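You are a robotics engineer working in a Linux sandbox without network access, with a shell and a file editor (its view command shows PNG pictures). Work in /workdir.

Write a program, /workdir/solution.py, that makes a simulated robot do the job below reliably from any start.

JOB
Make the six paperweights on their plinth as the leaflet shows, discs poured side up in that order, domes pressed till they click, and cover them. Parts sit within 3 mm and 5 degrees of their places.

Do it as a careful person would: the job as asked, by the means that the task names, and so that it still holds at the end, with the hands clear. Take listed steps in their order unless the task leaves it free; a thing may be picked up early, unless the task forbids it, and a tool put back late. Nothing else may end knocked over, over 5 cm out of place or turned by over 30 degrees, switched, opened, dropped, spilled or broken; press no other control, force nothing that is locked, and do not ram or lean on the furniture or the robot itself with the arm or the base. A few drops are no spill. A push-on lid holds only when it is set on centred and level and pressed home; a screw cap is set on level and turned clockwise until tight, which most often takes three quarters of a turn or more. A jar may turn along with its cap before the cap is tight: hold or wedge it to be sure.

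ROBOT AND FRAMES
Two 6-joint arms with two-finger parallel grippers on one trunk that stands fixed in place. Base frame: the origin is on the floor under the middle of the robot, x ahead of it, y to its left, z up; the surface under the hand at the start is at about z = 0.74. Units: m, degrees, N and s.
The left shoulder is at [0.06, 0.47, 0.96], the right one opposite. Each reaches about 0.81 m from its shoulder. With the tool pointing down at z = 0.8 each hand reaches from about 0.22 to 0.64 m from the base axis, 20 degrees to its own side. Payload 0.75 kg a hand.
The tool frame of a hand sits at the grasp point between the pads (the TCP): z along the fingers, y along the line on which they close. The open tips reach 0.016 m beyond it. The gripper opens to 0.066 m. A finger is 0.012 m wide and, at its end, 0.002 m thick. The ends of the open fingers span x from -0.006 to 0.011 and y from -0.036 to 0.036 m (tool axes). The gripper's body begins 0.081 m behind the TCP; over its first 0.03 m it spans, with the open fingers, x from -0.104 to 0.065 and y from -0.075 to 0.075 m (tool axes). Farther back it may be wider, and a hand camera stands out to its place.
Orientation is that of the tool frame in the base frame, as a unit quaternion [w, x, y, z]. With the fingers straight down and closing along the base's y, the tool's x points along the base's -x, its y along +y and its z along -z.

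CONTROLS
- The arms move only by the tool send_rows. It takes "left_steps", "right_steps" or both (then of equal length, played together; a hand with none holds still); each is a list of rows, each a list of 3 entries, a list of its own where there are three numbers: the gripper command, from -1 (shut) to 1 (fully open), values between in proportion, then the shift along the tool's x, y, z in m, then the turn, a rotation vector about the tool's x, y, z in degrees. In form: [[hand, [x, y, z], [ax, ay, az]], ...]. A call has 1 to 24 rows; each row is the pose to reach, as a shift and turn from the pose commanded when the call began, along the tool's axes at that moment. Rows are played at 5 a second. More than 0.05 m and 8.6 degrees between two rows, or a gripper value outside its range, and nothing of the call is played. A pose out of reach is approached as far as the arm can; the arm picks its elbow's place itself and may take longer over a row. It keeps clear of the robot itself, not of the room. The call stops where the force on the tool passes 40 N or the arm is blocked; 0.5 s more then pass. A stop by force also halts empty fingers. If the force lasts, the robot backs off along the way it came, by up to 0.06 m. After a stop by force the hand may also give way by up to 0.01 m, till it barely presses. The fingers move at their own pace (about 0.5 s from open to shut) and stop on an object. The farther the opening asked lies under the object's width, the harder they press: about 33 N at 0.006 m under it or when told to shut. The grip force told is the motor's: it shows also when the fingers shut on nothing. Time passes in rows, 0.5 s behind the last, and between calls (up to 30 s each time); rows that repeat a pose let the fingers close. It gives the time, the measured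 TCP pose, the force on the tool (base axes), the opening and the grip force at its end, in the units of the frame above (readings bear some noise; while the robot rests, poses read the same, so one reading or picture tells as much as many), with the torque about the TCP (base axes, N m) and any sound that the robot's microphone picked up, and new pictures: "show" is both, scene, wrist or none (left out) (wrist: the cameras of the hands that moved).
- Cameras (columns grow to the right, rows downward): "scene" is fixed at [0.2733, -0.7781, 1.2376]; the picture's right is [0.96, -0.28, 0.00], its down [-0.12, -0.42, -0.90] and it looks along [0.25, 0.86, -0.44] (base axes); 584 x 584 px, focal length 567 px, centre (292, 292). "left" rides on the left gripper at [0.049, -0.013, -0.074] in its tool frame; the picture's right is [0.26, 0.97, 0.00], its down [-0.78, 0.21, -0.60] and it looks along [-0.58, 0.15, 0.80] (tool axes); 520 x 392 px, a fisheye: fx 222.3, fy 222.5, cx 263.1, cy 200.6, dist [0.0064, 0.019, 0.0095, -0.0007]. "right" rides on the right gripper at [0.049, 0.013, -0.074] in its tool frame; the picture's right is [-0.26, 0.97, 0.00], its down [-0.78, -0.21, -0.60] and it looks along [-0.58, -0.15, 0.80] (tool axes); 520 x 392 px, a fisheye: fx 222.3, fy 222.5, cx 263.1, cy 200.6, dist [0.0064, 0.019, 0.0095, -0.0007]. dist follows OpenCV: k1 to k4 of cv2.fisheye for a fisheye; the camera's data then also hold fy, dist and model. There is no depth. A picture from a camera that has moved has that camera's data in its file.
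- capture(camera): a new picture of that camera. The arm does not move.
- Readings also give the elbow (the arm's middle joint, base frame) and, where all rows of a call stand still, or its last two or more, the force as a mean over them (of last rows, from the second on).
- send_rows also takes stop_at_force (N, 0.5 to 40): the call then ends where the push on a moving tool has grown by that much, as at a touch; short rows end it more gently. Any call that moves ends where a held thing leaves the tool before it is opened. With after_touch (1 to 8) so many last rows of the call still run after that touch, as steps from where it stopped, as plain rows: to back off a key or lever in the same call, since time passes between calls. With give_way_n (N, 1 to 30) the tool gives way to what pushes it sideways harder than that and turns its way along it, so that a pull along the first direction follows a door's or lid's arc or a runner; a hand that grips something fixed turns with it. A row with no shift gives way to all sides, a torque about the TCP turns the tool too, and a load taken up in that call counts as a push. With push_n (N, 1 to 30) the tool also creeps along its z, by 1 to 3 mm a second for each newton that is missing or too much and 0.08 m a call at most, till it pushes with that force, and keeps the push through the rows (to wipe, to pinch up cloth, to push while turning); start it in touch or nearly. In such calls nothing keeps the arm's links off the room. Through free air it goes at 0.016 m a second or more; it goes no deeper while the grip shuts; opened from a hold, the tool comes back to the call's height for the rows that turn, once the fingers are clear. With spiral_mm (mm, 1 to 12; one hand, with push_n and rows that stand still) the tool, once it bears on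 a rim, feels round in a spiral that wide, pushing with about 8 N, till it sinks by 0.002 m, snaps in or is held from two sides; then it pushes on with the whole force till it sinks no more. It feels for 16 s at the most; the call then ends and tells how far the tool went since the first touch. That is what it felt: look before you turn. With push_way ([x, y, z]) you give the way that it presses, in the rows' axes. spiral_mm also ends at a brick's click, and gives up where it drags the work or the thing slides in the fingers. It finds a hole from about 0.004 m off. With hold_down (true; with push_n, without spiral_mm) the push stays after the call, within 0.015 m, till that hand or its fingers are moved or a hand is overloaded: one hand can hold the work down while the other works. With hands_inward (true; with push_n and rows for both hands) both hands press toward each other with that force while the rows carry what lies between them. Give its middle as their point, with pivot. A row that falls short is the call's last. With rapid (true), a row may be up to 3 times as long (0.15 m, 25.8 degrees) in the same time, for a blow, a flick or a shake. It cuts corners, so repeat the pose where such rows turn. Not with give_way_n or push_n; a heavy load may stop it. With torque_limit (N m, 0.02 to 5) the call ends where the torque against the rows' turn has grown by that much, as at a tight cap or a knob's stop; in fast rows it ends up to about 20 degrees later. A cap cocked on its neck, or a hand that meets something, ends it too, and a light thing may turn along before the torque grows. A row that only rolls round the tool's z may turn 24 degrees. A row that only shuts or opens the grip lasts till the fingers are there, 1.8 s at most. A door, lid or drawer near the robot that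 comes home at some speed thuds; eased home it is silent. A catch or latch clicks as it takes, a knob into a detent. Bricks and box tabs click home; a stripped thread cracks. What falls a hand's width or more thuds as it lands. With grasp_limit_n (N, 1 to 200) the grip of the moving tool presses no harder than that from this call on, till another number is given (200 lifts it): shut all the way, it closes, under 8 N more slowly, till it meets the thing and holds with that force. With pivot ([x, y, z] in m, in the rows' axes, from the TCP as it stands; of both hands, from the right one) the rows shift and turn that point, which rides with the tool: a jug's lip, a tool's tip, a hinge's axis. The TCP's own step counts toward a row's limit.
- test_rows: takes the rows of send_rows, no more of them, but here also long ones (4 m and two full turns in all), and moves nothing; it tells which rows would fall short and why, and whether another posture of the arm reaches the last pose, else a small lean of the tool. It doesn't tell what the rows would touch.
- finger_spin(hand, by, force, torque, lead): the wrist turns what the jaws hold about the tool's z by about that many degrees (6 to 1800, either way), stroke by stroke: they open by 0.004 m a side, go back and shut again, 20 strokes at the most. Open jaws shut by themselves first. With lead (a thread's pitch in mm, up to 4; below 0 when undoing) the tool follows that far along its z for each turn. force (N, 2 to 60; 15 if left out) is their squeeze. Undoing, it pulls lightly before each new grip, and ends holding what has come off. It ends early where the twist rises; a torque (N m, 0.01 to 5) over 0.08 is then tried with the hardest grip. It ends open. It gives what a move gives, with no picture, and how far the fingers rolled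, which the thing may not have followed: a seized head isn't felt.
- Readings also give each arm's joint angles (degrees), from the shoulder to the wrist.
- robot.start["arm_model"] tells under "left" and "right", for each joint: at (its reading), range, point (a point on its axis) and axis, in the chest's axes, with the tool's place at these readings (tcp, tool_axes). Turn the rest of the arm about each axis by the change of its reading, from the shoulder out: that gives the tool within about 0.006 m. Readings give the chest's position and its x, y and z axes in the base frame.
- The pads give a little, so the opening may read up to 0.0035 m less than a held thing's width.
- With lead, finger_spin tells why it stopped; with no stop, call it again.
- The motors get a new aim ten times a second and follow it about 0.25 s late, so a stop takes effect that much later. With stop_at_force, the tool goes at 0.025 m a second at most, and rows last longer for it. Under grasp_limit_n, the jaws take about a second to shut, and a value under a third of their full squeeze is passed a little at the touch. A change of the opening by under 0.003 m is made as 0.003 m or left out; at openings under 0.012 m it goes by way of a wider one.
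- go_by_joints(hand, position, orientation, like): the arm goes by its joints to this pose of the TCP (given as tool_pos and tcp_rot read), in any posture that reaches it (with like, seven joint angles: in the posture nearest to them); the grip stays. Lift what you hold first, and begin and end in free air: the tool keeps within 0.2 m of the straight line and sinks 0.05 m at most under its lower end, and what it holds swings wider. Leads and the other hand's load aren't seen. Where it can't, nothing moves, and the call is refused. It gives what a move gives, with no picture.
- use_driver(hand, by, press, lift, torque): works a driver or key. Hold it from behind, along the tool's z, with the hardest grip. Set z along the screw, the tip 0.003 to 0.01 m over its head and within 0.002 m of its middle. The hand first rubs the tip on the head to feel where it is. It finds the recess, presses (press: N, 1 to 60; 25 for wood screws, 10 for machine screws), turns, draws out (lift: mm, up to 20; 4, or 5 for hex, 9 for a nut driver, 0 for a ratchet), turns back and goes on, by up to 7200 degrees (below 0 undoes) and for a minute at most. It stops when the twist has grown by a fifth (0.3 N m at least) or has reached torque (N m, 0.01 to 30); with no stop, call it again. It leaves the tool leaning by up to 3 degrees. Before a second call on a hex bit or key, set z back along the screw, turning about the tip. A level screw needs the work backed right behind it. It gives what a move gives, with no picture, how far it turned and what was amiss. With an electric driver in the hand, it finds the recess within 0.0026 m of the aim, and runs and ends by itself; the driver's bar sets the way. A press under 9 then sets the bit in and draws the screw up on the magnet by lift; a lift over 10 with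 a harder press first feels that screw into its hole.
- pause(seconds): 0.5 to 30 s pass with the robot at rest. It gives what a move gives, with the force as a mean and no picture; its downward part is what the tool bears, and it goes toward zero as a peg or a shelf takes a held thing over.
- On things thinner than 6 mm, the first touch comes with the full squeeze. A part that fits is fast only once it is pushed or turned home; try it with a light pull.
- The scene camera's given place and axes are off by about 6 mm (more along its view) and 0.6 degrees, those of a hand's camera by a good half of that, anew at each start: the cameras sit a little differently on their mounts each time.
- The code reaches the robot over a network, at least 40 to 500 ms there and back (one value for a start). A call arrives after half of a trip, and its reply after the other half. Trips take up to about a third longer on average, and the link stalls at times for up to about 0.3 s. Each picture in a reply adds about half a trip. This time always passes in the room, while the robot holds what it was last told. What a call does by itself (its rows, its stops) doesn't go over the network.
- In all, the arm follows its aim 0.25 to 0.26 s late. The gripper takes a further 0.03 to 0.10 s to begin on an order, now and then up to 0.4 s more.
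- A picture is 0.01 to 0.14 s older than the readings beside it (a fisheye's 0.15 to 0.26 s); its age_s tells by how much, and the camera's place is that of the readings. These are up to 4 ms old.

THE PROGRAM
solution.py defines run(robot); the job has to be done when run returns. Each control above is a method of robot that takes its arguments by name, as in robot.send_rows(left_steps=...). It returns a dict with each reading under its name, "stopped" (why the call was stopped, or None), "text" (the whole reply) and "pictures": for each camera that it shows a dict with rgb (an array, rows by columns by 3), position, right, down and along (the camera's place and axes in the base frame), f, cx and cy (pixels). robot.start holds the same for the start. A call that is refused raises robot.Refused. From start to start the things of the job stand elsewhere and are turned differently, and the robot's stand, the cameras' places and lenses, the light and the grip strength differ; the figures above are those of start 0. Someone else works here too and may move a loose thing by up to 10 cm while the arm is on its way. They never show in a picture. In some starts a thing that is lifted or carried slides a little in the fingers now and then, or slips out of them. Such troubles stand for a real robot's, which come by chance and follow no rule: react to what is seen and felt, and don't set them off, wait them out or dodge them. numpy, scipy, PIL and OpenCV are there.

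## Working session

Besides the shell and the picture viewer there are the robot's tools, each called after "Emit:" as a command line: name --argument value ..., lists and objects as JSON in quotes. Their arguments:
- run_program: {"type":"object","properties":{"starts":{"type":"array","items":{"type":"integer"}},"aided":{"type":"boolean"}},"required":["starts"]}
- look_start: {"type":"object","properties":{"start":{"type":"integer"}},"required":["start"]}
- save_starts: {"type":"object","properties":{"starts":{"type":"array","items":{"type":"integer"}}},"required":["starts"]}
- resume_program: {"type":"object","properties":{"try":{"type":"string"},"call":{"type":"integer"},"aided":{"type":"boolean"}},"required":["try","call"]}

Start 0 reads:
clock: 0.0
left_tool_pos: [0.276, 0.0837, 1.0523]
left_tcp_rot: [-0.005, 0.003, 1.0, 0.007]
left_contact_force: [-0.6, 1.2, -1.0]
left_wrist_torque: [0.0, -0.04, 0.02]
left_opening: 0.066
left_gripper_force: 0.1
left_joint angles: [60.7, 17.5, 0.0, 68.0, 0.1, 95.5, 60.5]
left_elbow: [0.132, 0.342, 1.2279]
right_tool_pos: [0.3099, -0.1691, 1.0672]
right_tcp_rot: [-0.005, -0.003, 1.0, -0.005]
right_contact_force: [0.1, 0.1, -0.1]
right_wrist_torque: [0.04, -0.01, 0.01]
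right_opening: 0.066
right_gripper_force: 0.0
right_joint angles: [50.2, 6.8, 0.0, 80.1, 0.1, 94.0, 49.9]
right_elbow: [0.12, -0.397, 1.2508]
chest position: [-0.0, -0.0, 0.96]
chest axes: [[1.0, -0.0002, 0.0], [0.0002, 1.0, 0.0], [0.0, 0.0, 1.0]]
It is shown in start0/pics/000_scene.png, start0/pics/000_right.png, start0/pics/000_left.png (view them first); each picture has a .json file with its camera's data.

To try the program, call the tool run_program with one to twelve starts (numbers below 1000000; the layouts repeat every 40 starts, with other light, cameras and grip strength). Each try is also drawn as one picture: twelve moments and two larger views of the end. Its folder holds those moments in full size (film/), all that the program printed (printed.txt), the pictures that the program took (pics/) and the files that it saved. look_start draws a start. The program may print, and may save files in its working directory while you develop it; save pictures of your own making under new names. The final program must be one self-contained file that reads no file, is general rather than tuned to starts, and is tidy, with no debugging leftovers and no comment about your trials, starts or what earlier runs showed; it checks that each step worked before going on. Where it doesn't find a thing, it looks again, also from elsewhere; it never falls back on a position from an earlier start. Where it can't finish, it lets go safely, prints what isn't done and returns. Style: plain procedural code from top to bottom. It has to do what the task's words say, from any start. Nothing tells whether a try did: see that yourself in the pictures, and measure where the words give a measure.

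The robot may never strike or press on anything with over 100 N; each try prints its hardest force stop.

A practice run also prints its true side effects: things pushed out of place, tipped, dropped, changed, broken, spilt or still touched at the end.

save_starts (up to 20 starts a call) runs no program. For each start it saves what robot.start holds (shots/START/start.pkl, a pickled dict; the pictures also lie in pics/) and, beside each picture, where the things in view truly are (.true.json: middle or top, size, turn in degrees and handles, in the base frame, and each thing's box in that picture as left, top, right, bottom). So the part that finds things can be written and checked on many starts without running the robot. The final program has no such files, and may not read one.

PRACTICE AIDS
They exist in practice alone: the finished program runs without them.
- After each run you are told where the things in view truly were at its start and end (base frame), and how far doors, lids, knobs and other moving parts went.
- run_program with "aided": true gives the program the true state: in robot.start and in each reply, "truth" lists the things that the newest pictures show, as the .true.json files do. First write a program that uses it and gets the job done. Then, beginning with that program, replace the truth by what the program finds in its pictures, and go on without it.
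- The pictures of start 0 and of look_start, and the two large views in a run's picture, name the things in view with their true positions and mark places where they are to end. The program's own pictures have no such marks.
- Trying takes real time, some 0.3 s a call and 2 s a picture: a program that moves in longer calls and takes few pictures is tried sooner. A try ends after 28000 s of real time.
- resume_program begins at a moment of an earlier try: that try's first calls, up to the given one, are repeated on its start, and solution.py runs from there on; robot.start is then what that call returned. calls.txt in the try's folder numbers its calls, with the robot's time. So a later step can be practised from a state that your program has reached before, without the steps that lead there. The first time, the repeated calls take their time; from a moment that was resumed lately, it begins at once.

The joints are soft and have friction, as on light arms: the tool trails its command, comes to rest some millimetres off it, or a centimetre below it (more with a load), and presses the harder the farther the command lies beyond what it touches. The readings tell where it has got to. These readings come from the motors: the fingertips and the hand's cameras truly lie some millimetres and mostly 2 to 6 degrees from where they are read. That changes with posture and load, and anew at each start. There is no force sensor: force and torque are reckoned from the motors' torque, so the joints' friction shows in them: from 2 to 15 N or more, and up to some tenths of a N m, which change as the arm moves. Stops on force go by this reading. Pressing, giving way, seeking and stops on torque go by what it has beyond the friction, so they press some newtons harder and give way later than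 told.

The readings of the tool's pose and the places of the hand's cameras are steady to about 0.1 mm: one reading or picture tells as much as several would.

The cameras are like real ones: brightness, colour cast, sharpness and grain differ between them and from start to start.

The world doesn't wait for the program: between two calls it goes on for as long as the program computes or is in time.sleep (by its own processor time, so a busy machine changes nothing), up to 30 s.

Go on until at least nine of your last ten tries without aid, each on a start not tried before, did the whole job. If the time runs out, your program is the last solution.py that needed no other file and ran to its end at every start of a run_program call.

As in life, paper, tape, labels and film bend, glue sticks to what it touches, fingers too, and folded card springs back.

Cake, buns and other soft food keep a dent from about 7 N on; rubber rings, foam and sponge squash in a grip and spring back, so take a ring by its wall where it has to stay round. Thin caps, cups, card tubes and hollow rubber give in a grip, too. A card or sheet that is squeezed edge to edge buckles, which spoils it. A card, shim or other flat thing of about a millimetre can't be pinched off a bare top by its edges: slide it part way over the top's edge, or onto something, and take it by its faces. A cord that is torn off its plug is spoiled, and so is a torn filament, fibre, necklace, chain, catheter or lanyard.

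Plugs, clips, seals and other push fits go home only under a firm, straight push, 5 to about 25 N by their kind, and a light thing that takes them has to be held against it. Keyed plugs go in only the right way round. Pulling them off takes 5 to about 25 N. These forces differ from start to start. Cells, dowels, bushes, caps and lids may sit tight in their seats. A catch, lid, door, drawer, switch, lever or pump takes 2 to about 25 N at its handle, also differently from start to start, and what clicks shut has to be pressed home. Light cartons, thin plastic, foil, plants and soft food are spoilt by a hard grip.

```bash
cd /workdir; ls -laR . | head -50; cat start0/pics/*.json; nproc; free -g; python3 -c "import cv2, scipy, numpy; print(cv2.__version__, scipy.__version__, numpy.__version__)"
```

```text
.:
total 16
drwxr-xr-x  4 agent agent 4096 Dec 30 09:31 .
drwxr-xr-x 22 root  root  4096 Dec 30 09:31 ..
drwxr-xr-x  2 agent agent 4096 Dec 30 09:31 pics
drwxr-xr-x  3 agent agent 4096 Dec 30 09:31 start0

./pics:
total 8
drwxr-xr-x 2 agent agent 4096 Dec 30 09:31 .
drwxr-xr-x 4 agent agent 4096 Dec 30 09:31 ..

./start0:
total 12
drwxr-xr-x 3 agent agent 4096 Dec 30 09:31 .
drwxr-xr-x 4 agent agent 4096 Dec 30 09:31 ..
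drwxr-xr-x 2 agent agent 4096 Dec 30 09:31 pics

./start0/pics:
total 1044
drwxr-xr-x 2 agent agent   4096 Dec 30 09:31 .
drwxr-xr-x 3 agent agent   4096 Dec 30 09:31 ..
-rw-r--r-- 1 agent agent    267 Jan  1  1970 000_left.json
-rw-r--r-- 1 agent agent 294020 Jan  1  1970 000_left.png
-rw-r--r-- 1 agent agent    274 Jan  1  1970 000_right.json
-rw-r--r-- 1 agent agent 290923 Jan  1  1970 000_right.png
-rw-r--r-- 1 agent agent    198 Jan  1  1970 000_scene.json
-rw-r--r-- 1 agent agent 455001 Jan  1  1970 000_scene.png
{"position": [0.2287, 0.07, 1.1259], "right": [-0.25, 0.9682, 0.0134], "down": [0.782, 0.1936, 0.5925], "along": [0.571, 0.1586, -0.8055], "f": 222.3, "cx": 263.1, "cy": 200.6, "fy": 222.5, "dist": [0.0064, 0.019, 0.0095, -0.0007], "model": "fisheye", "age_s": 0.196}{"position": [0.2613, -0.1551, 1.1415], "right": [0.2533, 0.9672, -0.0137], "down": [0.782, -0.1964, 0.5917], "along": [0.5695, -0.1607, -0.8061], "f": 222.3, "cx": 263.1, "cy": 200.6, "fy": 222.5, "dist": [0.0064, 0.019, 0.0095, -0.0007], "model": "fisheye", "age_s": 0.21}{"position": [0.2733, -0.7781, 1.2376], "right": [0.9596, -0.2815, 0.0], "down": [-0.1243, -0.4239, -0.8971], "along": [0.2525, 0.8609, -0.4417], "f": 567.1, "cx": 292.0, "cy": 292.0, "age_s": 0.06}2
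               total        used        free      shared  buff/cache   available
Mem:               3           0           3           0           0           3
Swap:              0           0           0
4.12.0 1.16.1 2.3.5
```

View /workdir/start0/pics/000_scene.png

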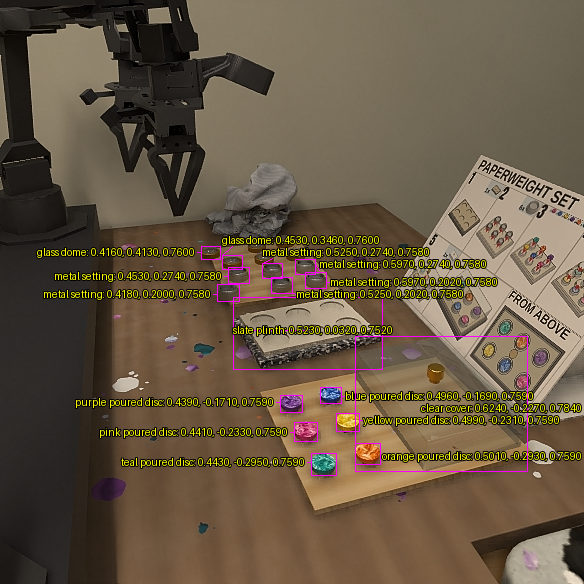

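View /workdir/start0/pics/000_right.png

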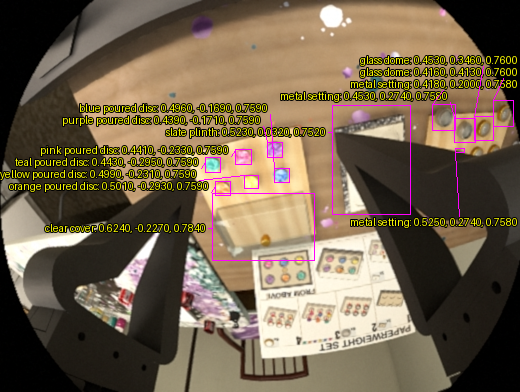

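View /workdir/start0/pics/000_left.png

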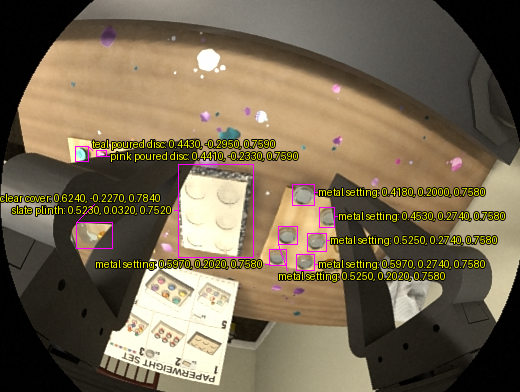

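Emit:
save_starts --starts '[0,1,2,3,4,5,6,7,8,9,10,11,12,13,14,15,16,17,18,19]'

```text
shots/0: start.pkl, pics/000_scene.true.json, pics/000_right.true.json, pics/000_left.true.json
shots/1: start.pkl, pics/000_scene.true.json, pics/000_right.true.json, pics/000_left.true.json
shots/2: start.pkl, pics/000_scene.true.json, pics/000_right.true.json, pics/000_left.true.json
shots/3: start.pkl, pics/000_scene.true.json, pics/000_right.true.json, pics/000_left.true.json
shots/4: start.pkl, pics/000_scene.true.json, pics/000_right.true.json, pics/000_left.true.json
shots/5: start.pkl, pics/000_scene.true.json, pics/000_right.true.json, pics/000_left.true.json
shots/6: start.pkl, pics/000_scene.true.json, pics/000_right.true.json, pics/000_left.true.json
shots/7: start.pkl, pics/000_scene.true.json, pics/000_right.true.json, pics/000_left.true.json
shots/8: start.pkl, pics/000_scene.true.json, pics/000_right.true.json, pics/000_left.true.json
shots/9: start.pkl, pics/000_scene.true.json, pics/000_right.true.json, pics/000_left.true.json
shots/10: start.pkl, pics/000_scene.true.json, pics/000_right.true.json, pics/000_left.true.json
shots/11: start.pkl, pics/000_scene.true.json, pics/000_right.true.json, pics/000_left.true.json
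shots/12: start.pkl, pics/000_scene.true.json, pics/000_right.true.json, pics/000_left.true.json
shots/13: start.pkl, pics/000_scene.true.json, pics/000_right.true.json, pics/000_left.true.json
shots/14: start.pkl, pics/000_scene.true.json, pics/000_right.true.json, pics/000_left.true.json
shots/15: start.pkl, pics/000_scene.true.json, pics/000_right.true.json, pics/000_left.true.json
shots/16: start.pkl, pics/000_scene.true.json, pics/000_right.true.json, pics/000_left.true.json
shots/17: start.pkl, pics/000_scene.true.json, pics/000_right.true.json, pics/000_left.true.json
shots/18: start.pkl, pics/000_scene.true.json, pics/000_right.true.json, pics/000_left.true.json
shots/19: start.pkl, pics/000_scene.true.json, pics/000_right.true.json, pics/000_left.true.json
```

Emit:
look_start --start 1

```text
clock: 0.0
left_tool_pos: [0.3435, 0.0799, 1.0357]
left_tcp_rot: [-0.004, 0.003, 1.0, 0.007]
left_contact_force: [-1.5, 1.8, -0.3]
left_wrist_torque: [-0.06, -0.08, -0.01]
left_opening: 0.0661
left_gripper_force: 0.1
left_joint angles: [54.0, 26.6, 0.0, 56.9, -0.1, 97.5, 53.7]
left_elbow: [0.1699, 0.318, 1.202]
right_tool_pos: [0.3917, -0.3101, 1.0407]
right_tcp_rot: [-0.007, 0.0, 1.0, -0.004]
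right_contact_force: [-0.6, 0.0, -0.4]
right_wrist_torque: [-0.02, -0.04, 0.04]
right_opening: 0.0661
right_gripper_force: 0.1
right_joint angles: [25.7, 2.4, 0.0, 90.8, 0.0, 87.8, 25.6]
right_elbow: [0.1251, -0.439, 1.2569]
chest position: [0.0001, 0.0, 0.9599]
chest axes: [[1.0, -0.0002, 0.0], [0.0002, 1.0, 0.0], [0.0, 0.0, 1.0]]
pictures: runs/002_start1/pics/000_scene.png, runs/002_start1/pics/000_right.png, runs/002_start1/pics/000_left.png
```

```bash
cd /workdir; ls shots/0 shots/0/pics; cat shots/0/pics/*.true.json; python3 -c "
import pickle
d=pickle.load(open('shots/0/start.pkl','rb'))
for k,v in d.items():
    if k=='pictures':
        for c,p in v.items(): print(c,{a:(b if a!='rgb' else b.shape) for a,b in p.items()})
    else: print(k,repr(v))
"
```

```text
shots/0:
pics
start.pkl

shots/0/pics:
000_left.json
000_left.png
000_left.true.json
000_right.json
000_right.png
000_right.true.json
000_scene.json
000_scene.png
000_scene.true.json
{"time_s": 0.0, "things": [{"name": "slate plinth", "centre": [0.523, 0.032, 0.752], "size": [0.216, 0.15, 0.025], "yaw": 6.0, "tilt": 0, "foot_top_z": [0.74, 0.765], "box": [178, 164, 253, 257]}, {"name": "metal setting", "centre": [0.453, 0.274, 0.758], "size": [0.042, 0.042, 0.018], "yaw": -90.0, "tilt": 0, "foot_top_z": [0.749, 0.767], "box": [319, 207, 334, 227]}, {"name": "teal poured disc", "centre": [0.443, -0.295, 0.759], "size": [0.03, 0.03, 0.007], "yaw": -88.0, "tilt": 0, "foot_top_z": [0.756, 0.763], "box": [75, 146, 88, 161]}, {"name": "metal setting", "centre": [0.418, 0.2, 0.758], "size": [0.042, 0.042, 0.018], "yaw": -96.0, "tilt": 0, "foot_top_z": [0.749, 0.767], "box": [292, 184, 314, 205]}, {"name": "orange poured disc", "centre": [0.501, -0.293, 0.759], "size": [0.03, 0.03, 0.007], "yaw": -88.0, "tilt":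 0, "foot_top_z": [0.756, 0.763]}, {"name": "metal setting", "centre": [0.525, 0.274, 0.758], "size": [0.042, 0.042, 0.018], "yaw": -90.0, "tilt": 0, "foot_top_z": [0.749, 0.767], "box": [307, 233, 326, 251]}, {"name": "purple poured disc", "centre": [0.439, -0.171, 0.759], "size": [0.03, 0.03, 0.007], "yaw": -88.0, "tilt": 0, "foot_top_z": [0.756, 0.763]}, {"name": "metal setting", "centre": [0.525, 0.202, 0.758], "size": [0.042, 0.042, 0.018], "yaw": -90.0, "tilt": 0, "foot_top_z": [0.749, 0.767], "box": [278, 226, 297, 244]}, {"name": "yellow poured disc", "centre": [0.499, -0.231, 0.759], "size": [0.03, 0.03, 0.007], "yaw": -88.0, "tilt": 0, "foot_top_z": [0.756, 0.763]}, {"name": "metal setting", "centre": [0.597, 0.274, 0.758], "size": [0.042, 0.042, 0.018], "yaw": -90.0, "tilt": 0, "foot_top_z": [0.749, 0.767], "box": [296, 254, 314, 270]}, {"name": "blue poured disc", "centre": [0.496, -0.169, 0.759], "size": [0.03, 0.03, 0.007], "yaw": -88.0, "tilt": 0, "foot_top_z": [0.756, 0.763]}, {"name": "metal setting", "centre": [0.597, 0.202, 0.758], "size": [0.042, 0.042, 0.018], "yaw": -90.0, "tilt": 0, "foot_top_z": [0.749, 0.767], "box": [269, 249, 286, 265]}, {"name": "pink poured disc", "centre": [0.441, -0.233, 0.759], "size": [0.03, 0.03, 0.007], "yaw": -88.0, "tilt": 0, "foot_top_z": [0.756, 0.763], "box": [96, 150, 106, 156]}, {"name": "clear cover", "centre": [0.624, -0.227, 0.784], "size": [0.205, 0.139, 0.07], "yaw": -88.0, "tilt": 0, "foot_top_z": [0.749, 0.819], "box": [76, 222, 112, 248]}, {"name": "glass dome", "centre": [0.416, 0.413, 0.76], "size": [0.044, 0.043, 0.022], "yaw": 28.0, "tilt": 0, "foot_top_z": [0.749, 0.771]}, {"name": "glass dome", "centre": [0.453, 0.346, 0.76], "size": [0.044, 0.043, 0.022], "yaw": -90.0, "tilt": 0, "foot_top_z": [0.749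, 0.771]}]}{"time_s": 0.0, "things": [{"name": "slate plinth", "centre": [0.523, 0.032, 0.752], "size": [0.216, 0.15, 0.025], "yaw": 6.0, "tilt": 0, "foot_top_z": [0.74, 0.765], "box": [332, 105, 410, 214]}, {"name": "metal setting", "centre": [0.453, 0.274, 0.758], "size": [0.042, 0.042, 0.018], "yaw": -90.0, "tilt": 0, "foot_top_z": [0.749, 0.767], "box": [454, 118, 475, 142]}, {"name": "teal poured disc", "centre": [0.443, -0.295, 0.759], "size": [0.03, 0.03, 0.007], "yaw": -88.0, "tilt": 0, "foot_top_z": [0.756, 0.763], "box": [205, 157, 220, 172]}, {"name": "metal setting", "centre": [0.418, 0.2, 0.758], "size": [0.042, 0.042, 0.018], "yaw": -96.0, "tilt": 0, "foot_top_z": [0.749, 0.767], "box": [432, 104, 455, 130]}, {"name": "orange poured disc", "centre": [0.501, -0.293, 0.759], "size": [0.03, 0.03, 0.007], "yaw": -88.0, "tilt": 0, "foot_top_z": [0.756, 0.763], "box": [215, 181, 230, 195]}, {"name": "metal setting", "centre": [0.525, 0.274, 0.758], "size": [0.042, 0.042, 0.018], "yaw": -90.0, "tilt": 0, "foot_top_z": [0.749, 0.767], "box": [455, 148, 464, 152]}, {"name": "purple poured disc", "centre": [0.439, -0.171, 0.759], "size": [0.03, 0.03, 0.007], "yaw": -88.0, "tilt": 0, "foot_top_z": [0.756, 0.763], "box": [267, 142, 282, 157]}, {"name": "metal setting", "centre": [0.525, 0.202, 0.758], "size": [0.042, 0.042, 0.018], "yaw": -90.0, "tilt": 0, "foot_top_z": [0.749, 0.767]}, {"name": "yellow poured disc", "centre": [0.499, -0.231, 0.759], "size": [0.03, 0.03, 0.007], "yaw": -88.0, "tilt": 0, "foot_top_z": [0.756, 0.763], "box": [244, 175, 258, 188]}, {"name": "metal setting", "centre": [0.597, 0.274, 0.758], "size": [0.042, 0.042, 0.018], "yaw": -90.0, "tilt": 0, "foot_top_z": [0.749, 0.767]}, {"name": "blue poured disc", "centre": [0.496, -0.169, 0.759], "size":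 [0.03, 0.03, 0.007], "yaw": -88.0, "tilt": 0, "foot_top_z": [0.756, 0.763], "box": [274, 168, 289, 182]}, {"name": "metal setting", "centre": [0.597, 0.202, 0.758], "size": [0.042, 0.042, 0.018], "yaw": -90.0, "tilt": 0, "foot_top_z": [0.749, 0.767]}, {"name": "pink poured disc", "centre": [0.441, -0.233, 0.759], "size": [0.03, 0.03, 0.007], "yaw": -88.0, "tilt": 0, "foot_top_z": [0.756, 0.763], "box": [235, 149, 251, 164]}, {"name": "clear cover", "centre": [0.624, -0.227, 0.784], "size": [0.205, 0.139, 0.07], "yaw": -88.0, "tilt": 0, "foot_top_z": [0.749, 0.819], "box": [212, 193, 314, 260]}, {"name": "glass dome", "centre": [0.416, 0.413, 0.76], "size": [0.044, 0.043, 0.022], "yaw": 28.0, "tilt": 0, "foot_top_z": [0.749, 0.771], "box": [493, 100, 513, 126]}, {"name": "glass dome", "centre": [0.453, 0.346, 0.76], "size": [0.044, 0.043, 0.022], "yaw": -90.0, "tilt": 0, "foot_top_z": [0.749, 0.771], "box": [474, 116, 493, 140]}]}{"time_s": 0.0, "things": [{"name": "slate plinth", "centre": [0.523, 0.032, 0.752], "size": [0.216, 0.15, 0.025], "yaw": 6.0, "tilt": 0, "foot_top_z": [0.74, 0.765], "box": [233, 297, 382, 369]}, {"name": "metal setting", "centre": [0.453, 0.274, 0.758], "size": [0.042, 0.042, 0.018], "yaw": -90.0, "tilt": 0, "foot_top_z": [0.749, 0.767], "box": [228, 267, 249, 283]}, {"name": "teal poured disc", "centre": [0.443, -0.295, 0.759], "size": [0.03, 0.03, 0.007], "yaw": -88.0, "tilt": 0, "foot_top_z": [0.756, 0.763], "box": [311, 453, 336, 475]}, {"name": "metal setting", "centre": [0.418, 0.2, 0.758], "size": [0.042, 0.042, 0.018], "yaw": -96.0, "tilt": 0, "foot_top_z": [0.749, 0.767], "box": [217, 284, 239, 301]}, {"name": "orange poured disc", "centre": [0.501, -0.293, 0.759], "size": [0.03, 0.03, 0.007], "yaw": -88.0, "tilt": 0, "foot_top_z": [0.756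, 0.763], "box": [355, 443, 380, 464]}, {"name": "metal setting", "centre": [0.525, 0.274, 0.758], "size": [0.042, 0.042, 0.018], "yaw": -90.0, "tilt": 0, "foot_top_z": [0.749, 0.767], "box": [262, 263, 282, 278]}, {"name": "purple poured disc", "centre": [0.439, -0.171, 0.759], "size": [0.03, 0.03, 0.007], "yaw": -88.0, "tilt": 0, "foot_top_z": [0.756, 0.763], "box": [280, 395, 302, 412]}, {"name": "metal setting", "centre": [0.525, 0.202, 0.758], "size": [0.042, 0.042, 0.018], "yaw": -90.0, "tilt": 0, "foot_top_z": [0.749, 0.767], "box": [271, 277, 292, 293]}, {"name": "yellow poured disc", "centre": [0.499, -0.231, 0.759], "size": [0.03, 0.03, 0.007], "yaw": -88.0, "tilt": 0, "foot_top_z": [0.756, 0.763], "box": [336, 413, 359, 431]}, {"name": "metal setting", "centre": [0.597, 0.274, 0.758], "size": [0.042, 0.042, 0.018], "yaw": -90.0, "tilt": 0, "foot_top_z": [0.749, 0.767], "box": [295, 259, 315, 274]}, {"name": "blue poured disc", "centre": [0.496, -0.169, 0.759], "size": [0.03, 0.03, 0.007], "yaw": -88.0, "tilt": 0, "foot_top_z": [0.756, 0.763], "box": [320, 387, 341, 403]}, {"name": "metal setting", "centre": [0.597, 0.202, 0.758], "size": [0.042, 0.042, 0.018], "yaw": -90.0, "tilt": 0, "foot_top_z": [0.749, 0.767], "box": [305, 272, 326, 288]}, {"name": "pink poured disc", "centre": [0.441, -0.233, 0.759], "size": [0.03, 0.03, 0.007], "yaw": -88.0, "tilt": 0, "foot_top_z": [0.756, 0.763], "box": [294, 422, 317, 441]}, {"name": "clear cover", "centre": [0.624, -0.227, 0.784], "size": [0.205, 0.139, 0.07], "yaw": -88.0, "tilt": 0, "foot_top_z": [0.749, 0.819], "box": [355, 336, 527, 471]}, {"name": "glass dome", "centre": [0.416, 0.413, 0.76], "size": [0.044, 0.043, 0.022], "yaw": 28.0, "tilt": 0, "foot_top_z": [0.749, 0.771], "box": [201, 246, 220, 259]}, {"name":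 "glass dome", "centre": [0.453, 0.346, 0.76], "size": [0.044, 0.043, 0.022], "yaw": -90.0, "tilt": 0, "foot_top_z": [0.749, 0.771], "box": [222, 255, 242, 269]}]}stopped None
text 'clock: 0.0\nleft_tool_pos: [0.276, 0.0837, 1.0523]\nleft_tcp_rot: [-0.005, 0.003, 1.0, 0.007]\nleft_contact_force: [-0.6, 1.2, -1.0]\nleft_wrist_torque: [0.0, -0.04, 0.02]\nleft_opening: 0.066\nleft_gripper_force: 0.1\nleft_joint angles: [60.7, 17.5, 0.0, 68.0, 0.1, 95.5, 60.5]\nleft_elbow: [0.132, 0.342, 1.2279]\nright_tool_pos: [0.3099, -0.1691, 1.0672]\nright_tcp_rot: [-0.005, -0.003, 1.0, -0.005]\nright_contact_force: [0.1, 0.1, -0.1]\nright_wrist_torque: [0.04, -0.01, 0.01]\nright_opening: 0.066\nright_gripper_force: 0.0\nright_joint angles: [50.2, 6.8, 0.0, 80.1, 0.1, 94.0, 49.9]\nright_elbow: [0.12, -0.397, 1.2508]\nchest position: [-0.0, -0.0, 0.96]\nchest axes: [[1.0, -0.0002, 0.0], [0.0002, 1.0, 0.0], [0.0, 0.0, 1.0]]'
clock 0.0
left_tool_pos [0.276, 0.0837, 1.0523]
left_tcp_rot [-0.005, 0.003, 1.0, 0.007]
left_contact_force [-0.6, 1.2, -1.0]
left_wrist_torque [0.0, -0.04, 0.02]
left_opening 0.066
left_gripper_force 0.1
left_joint angles [60.7, 17.5, 0.0, 68.0, 0.1, 95.5, 60.5]
left_elbow [0.132, 0.342, 1.2279]
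right_tool_pos [0.3099, -0.1691, 1.0672]
right_tcp_rot [-0.005, -0.003, 1.0, -0.005]
right_contact_force [0.1, 0.1, -0.1]
right_wrist_torque [0.04, -0.01, 0.01]
right_opening 0.066
right_gripper_force 0.0
right_joint angles [50.2, 6.8, 0.0, 80.1, 0.1, 94.0, 49.9]
right_elbow [0.12, -0.397, 1.2508]
chest position [-0.0, -0.0, 0.96]
chest axes [[1.0, -0.0002, 0.0], [0.0002, 1.0, 0.0], [0.0, 0.0, 1.0]]
scene {'position': array([ 0.2733, -0.7781,  1.2376]), 'right': array([ 0.9596, -0.2815,  0.    ]), 'down': array([-0.1243, -0.4239, -0.8971]), 'along': array([ 0.2525,  0.8609, -0.4417]), 'f': 567.1, 'cx': 292.0, 'cy': 292.0, 'age_s': 0.06, 'rgb': (584, 584, 3)}
right {'position': array([ 0.2613, -0.1551,  1.1415]), 'right': array([ 0.2533,  0.9672, -0.0137]), 'down': array([ 0.782 , -0.1964,  0.5917]), 'along': array([ 0.5695, -0.1607, -0.8061]), 'f': 222.3, 'cx': 263.1, 'cy': 200.6, 'fy': 222.5, 'dist': array([ 0.0064,  0.019 ,  0.0095, -0.0007]), 'model': 'fisheye', 'age_s': 0.21, 'rgb': (392, 520, 3)}
left {'position': array([0.2287, 0.07  , 1.1259]), 'right': array([-0.25  ,  0.9682,  0.0134]), 'down': array([0.782 , 0.1936, 0.5925]), 'along': array([ 0.571 ,  0.1586, -0.8055]), 'f': 222.3, 'cx': 263.1, 'cy': 200.6, 'fy': 222.5, 'dist': array([ 0.0064,  0.019 ,  0.0095, -0.0007]), 'model': 'fisheye', 'age_s': 0.196, 'rgb': (392, 520, 3)}
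arm_model {'left': {'at': [60.74, 17.46, 0.0, 68.01, 0.14, 95.51, 60.46], 'range': [[-175.0, 175.0], [-104.0, 70.0], [0.0, 0.0], [2.0, 178.0], [-175.0, 175.0], [-105.0, 126.0], [-175.0, 175.0]], 'point': [[0.06, 0.47, -0.0481], [0.06, 0.47, 0.0], [0.06, 0.47, 0.0], [0.1318, 0.3419, 0.2683], [0.2292, 0.168, 0.2841], [0.278, 0.081, 0.292], [0.2769, 0.0824, 0.1873]], 'axis': [[0.0, 0.0, -1.0], [0.8724, 0.4888, 0.0], [0.0, 0.0, 0.0], [0.8724, 0.4888, 0.0], [-0.4873, 0.8697, -0.079], [0.8725, 0.4886, -0.0024], [0.0104, -0.0137, 0.9999]], 'slides': [False, False, False, False, False, False, False], 'tcp': [0.276, 0.0837, 0.0923], 'tool_axes': [[-0.9999, 0.0042, 0.0097], [0.0043, 0.9999, 0.0137], [-0.0097, 0.0137, -0.9999]]}, 'right': {'at': [50.23, 6.79, 0.0, 80.1, 0.14, 93.96, 49.93], 'range': [[-175.0, 175.0], [-104.0, 70.0], [0.0, 0.0], [2.0, 178.0], [-175.0, 175.0], [-105.0, 126.0], [-175.0, 175.0]], 'point': [[0.06, -0.47, -0.048], [0.06, -0.47, 0.0], [0.06, -0.47, 0.0], [0.1205, -0.3973, 0.2909], [0.2483, -0.2438, 0.3017], [0.3121, -0.1671, 0.3072], [0.3109, -0.1681, 0.2024]], 'axis': [[0.0, 0.0, 1.0], [-0.7686, 0.6397, 0.0], [0.0, 0.0, 0.0], [-0.7686, 0.6397, 0.0], [0.6388, 0.7675, 0.0544], [-0.7687, 0.6396, 0.0024], [-0.0113, -0.0098, -0.9999]], 'slides': [False, False, False, False, False, False, False], 'tcp': [0.3099, -0.169, 0.1074], 'tool_axes': [[-0.9999, -0.0046, 0.0106], [-0.0047, 0.9999, -0.0098], [-0.0105, -0.0098, -0.9999]]}}
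```

View /workdir/runs/002_start1/pics/000_scene.png

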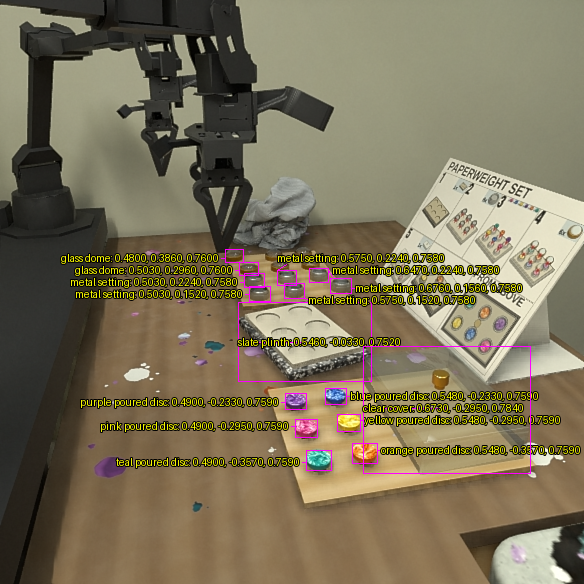

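```bash
cd /workdir; mkdir -p v; python3 -c "
import cv2,pickle,numpy as np
d=pickle.load(open('shots/0/start.pkl','rb'))
im=d['pictures']['scene']['rgb'][:,:,::-1]
cv2.imwrite('v/a.png',cv2.resize(im[140:520,190:584],None,fx=3.2,fy=3.2,interpolation=cv2.INTER_CUBIC))
im=d['pictures']['right']['rgb'][:,:,::-1]
cv2.imwrite('v/b.png',cv2.resize(im[::-1,::-1],None,fx=2.6,fy=2.6,interpolation=cv2.INTER_CUBIC))
ims=[]
for s in range(20):
    d=pickle.load(open(f'shots/{s}/start.pkl','rb'))
    im=d['pictures']['scene']['rgb'][:,:,::-1].copy()
    im=cv2.resize(im,(400,400),interpolation=cv2.INTER_AREA)
    cv2.putText(im,str(s),(5,25),0,0.8,(0,255,255),2)
    ims.append(im)
cv2.imwrite('v/c.png',np.vstack([np.hstack(ims[i*5:i*5+5]) for i in range(4)]))
"
```

```text
(no output)
```

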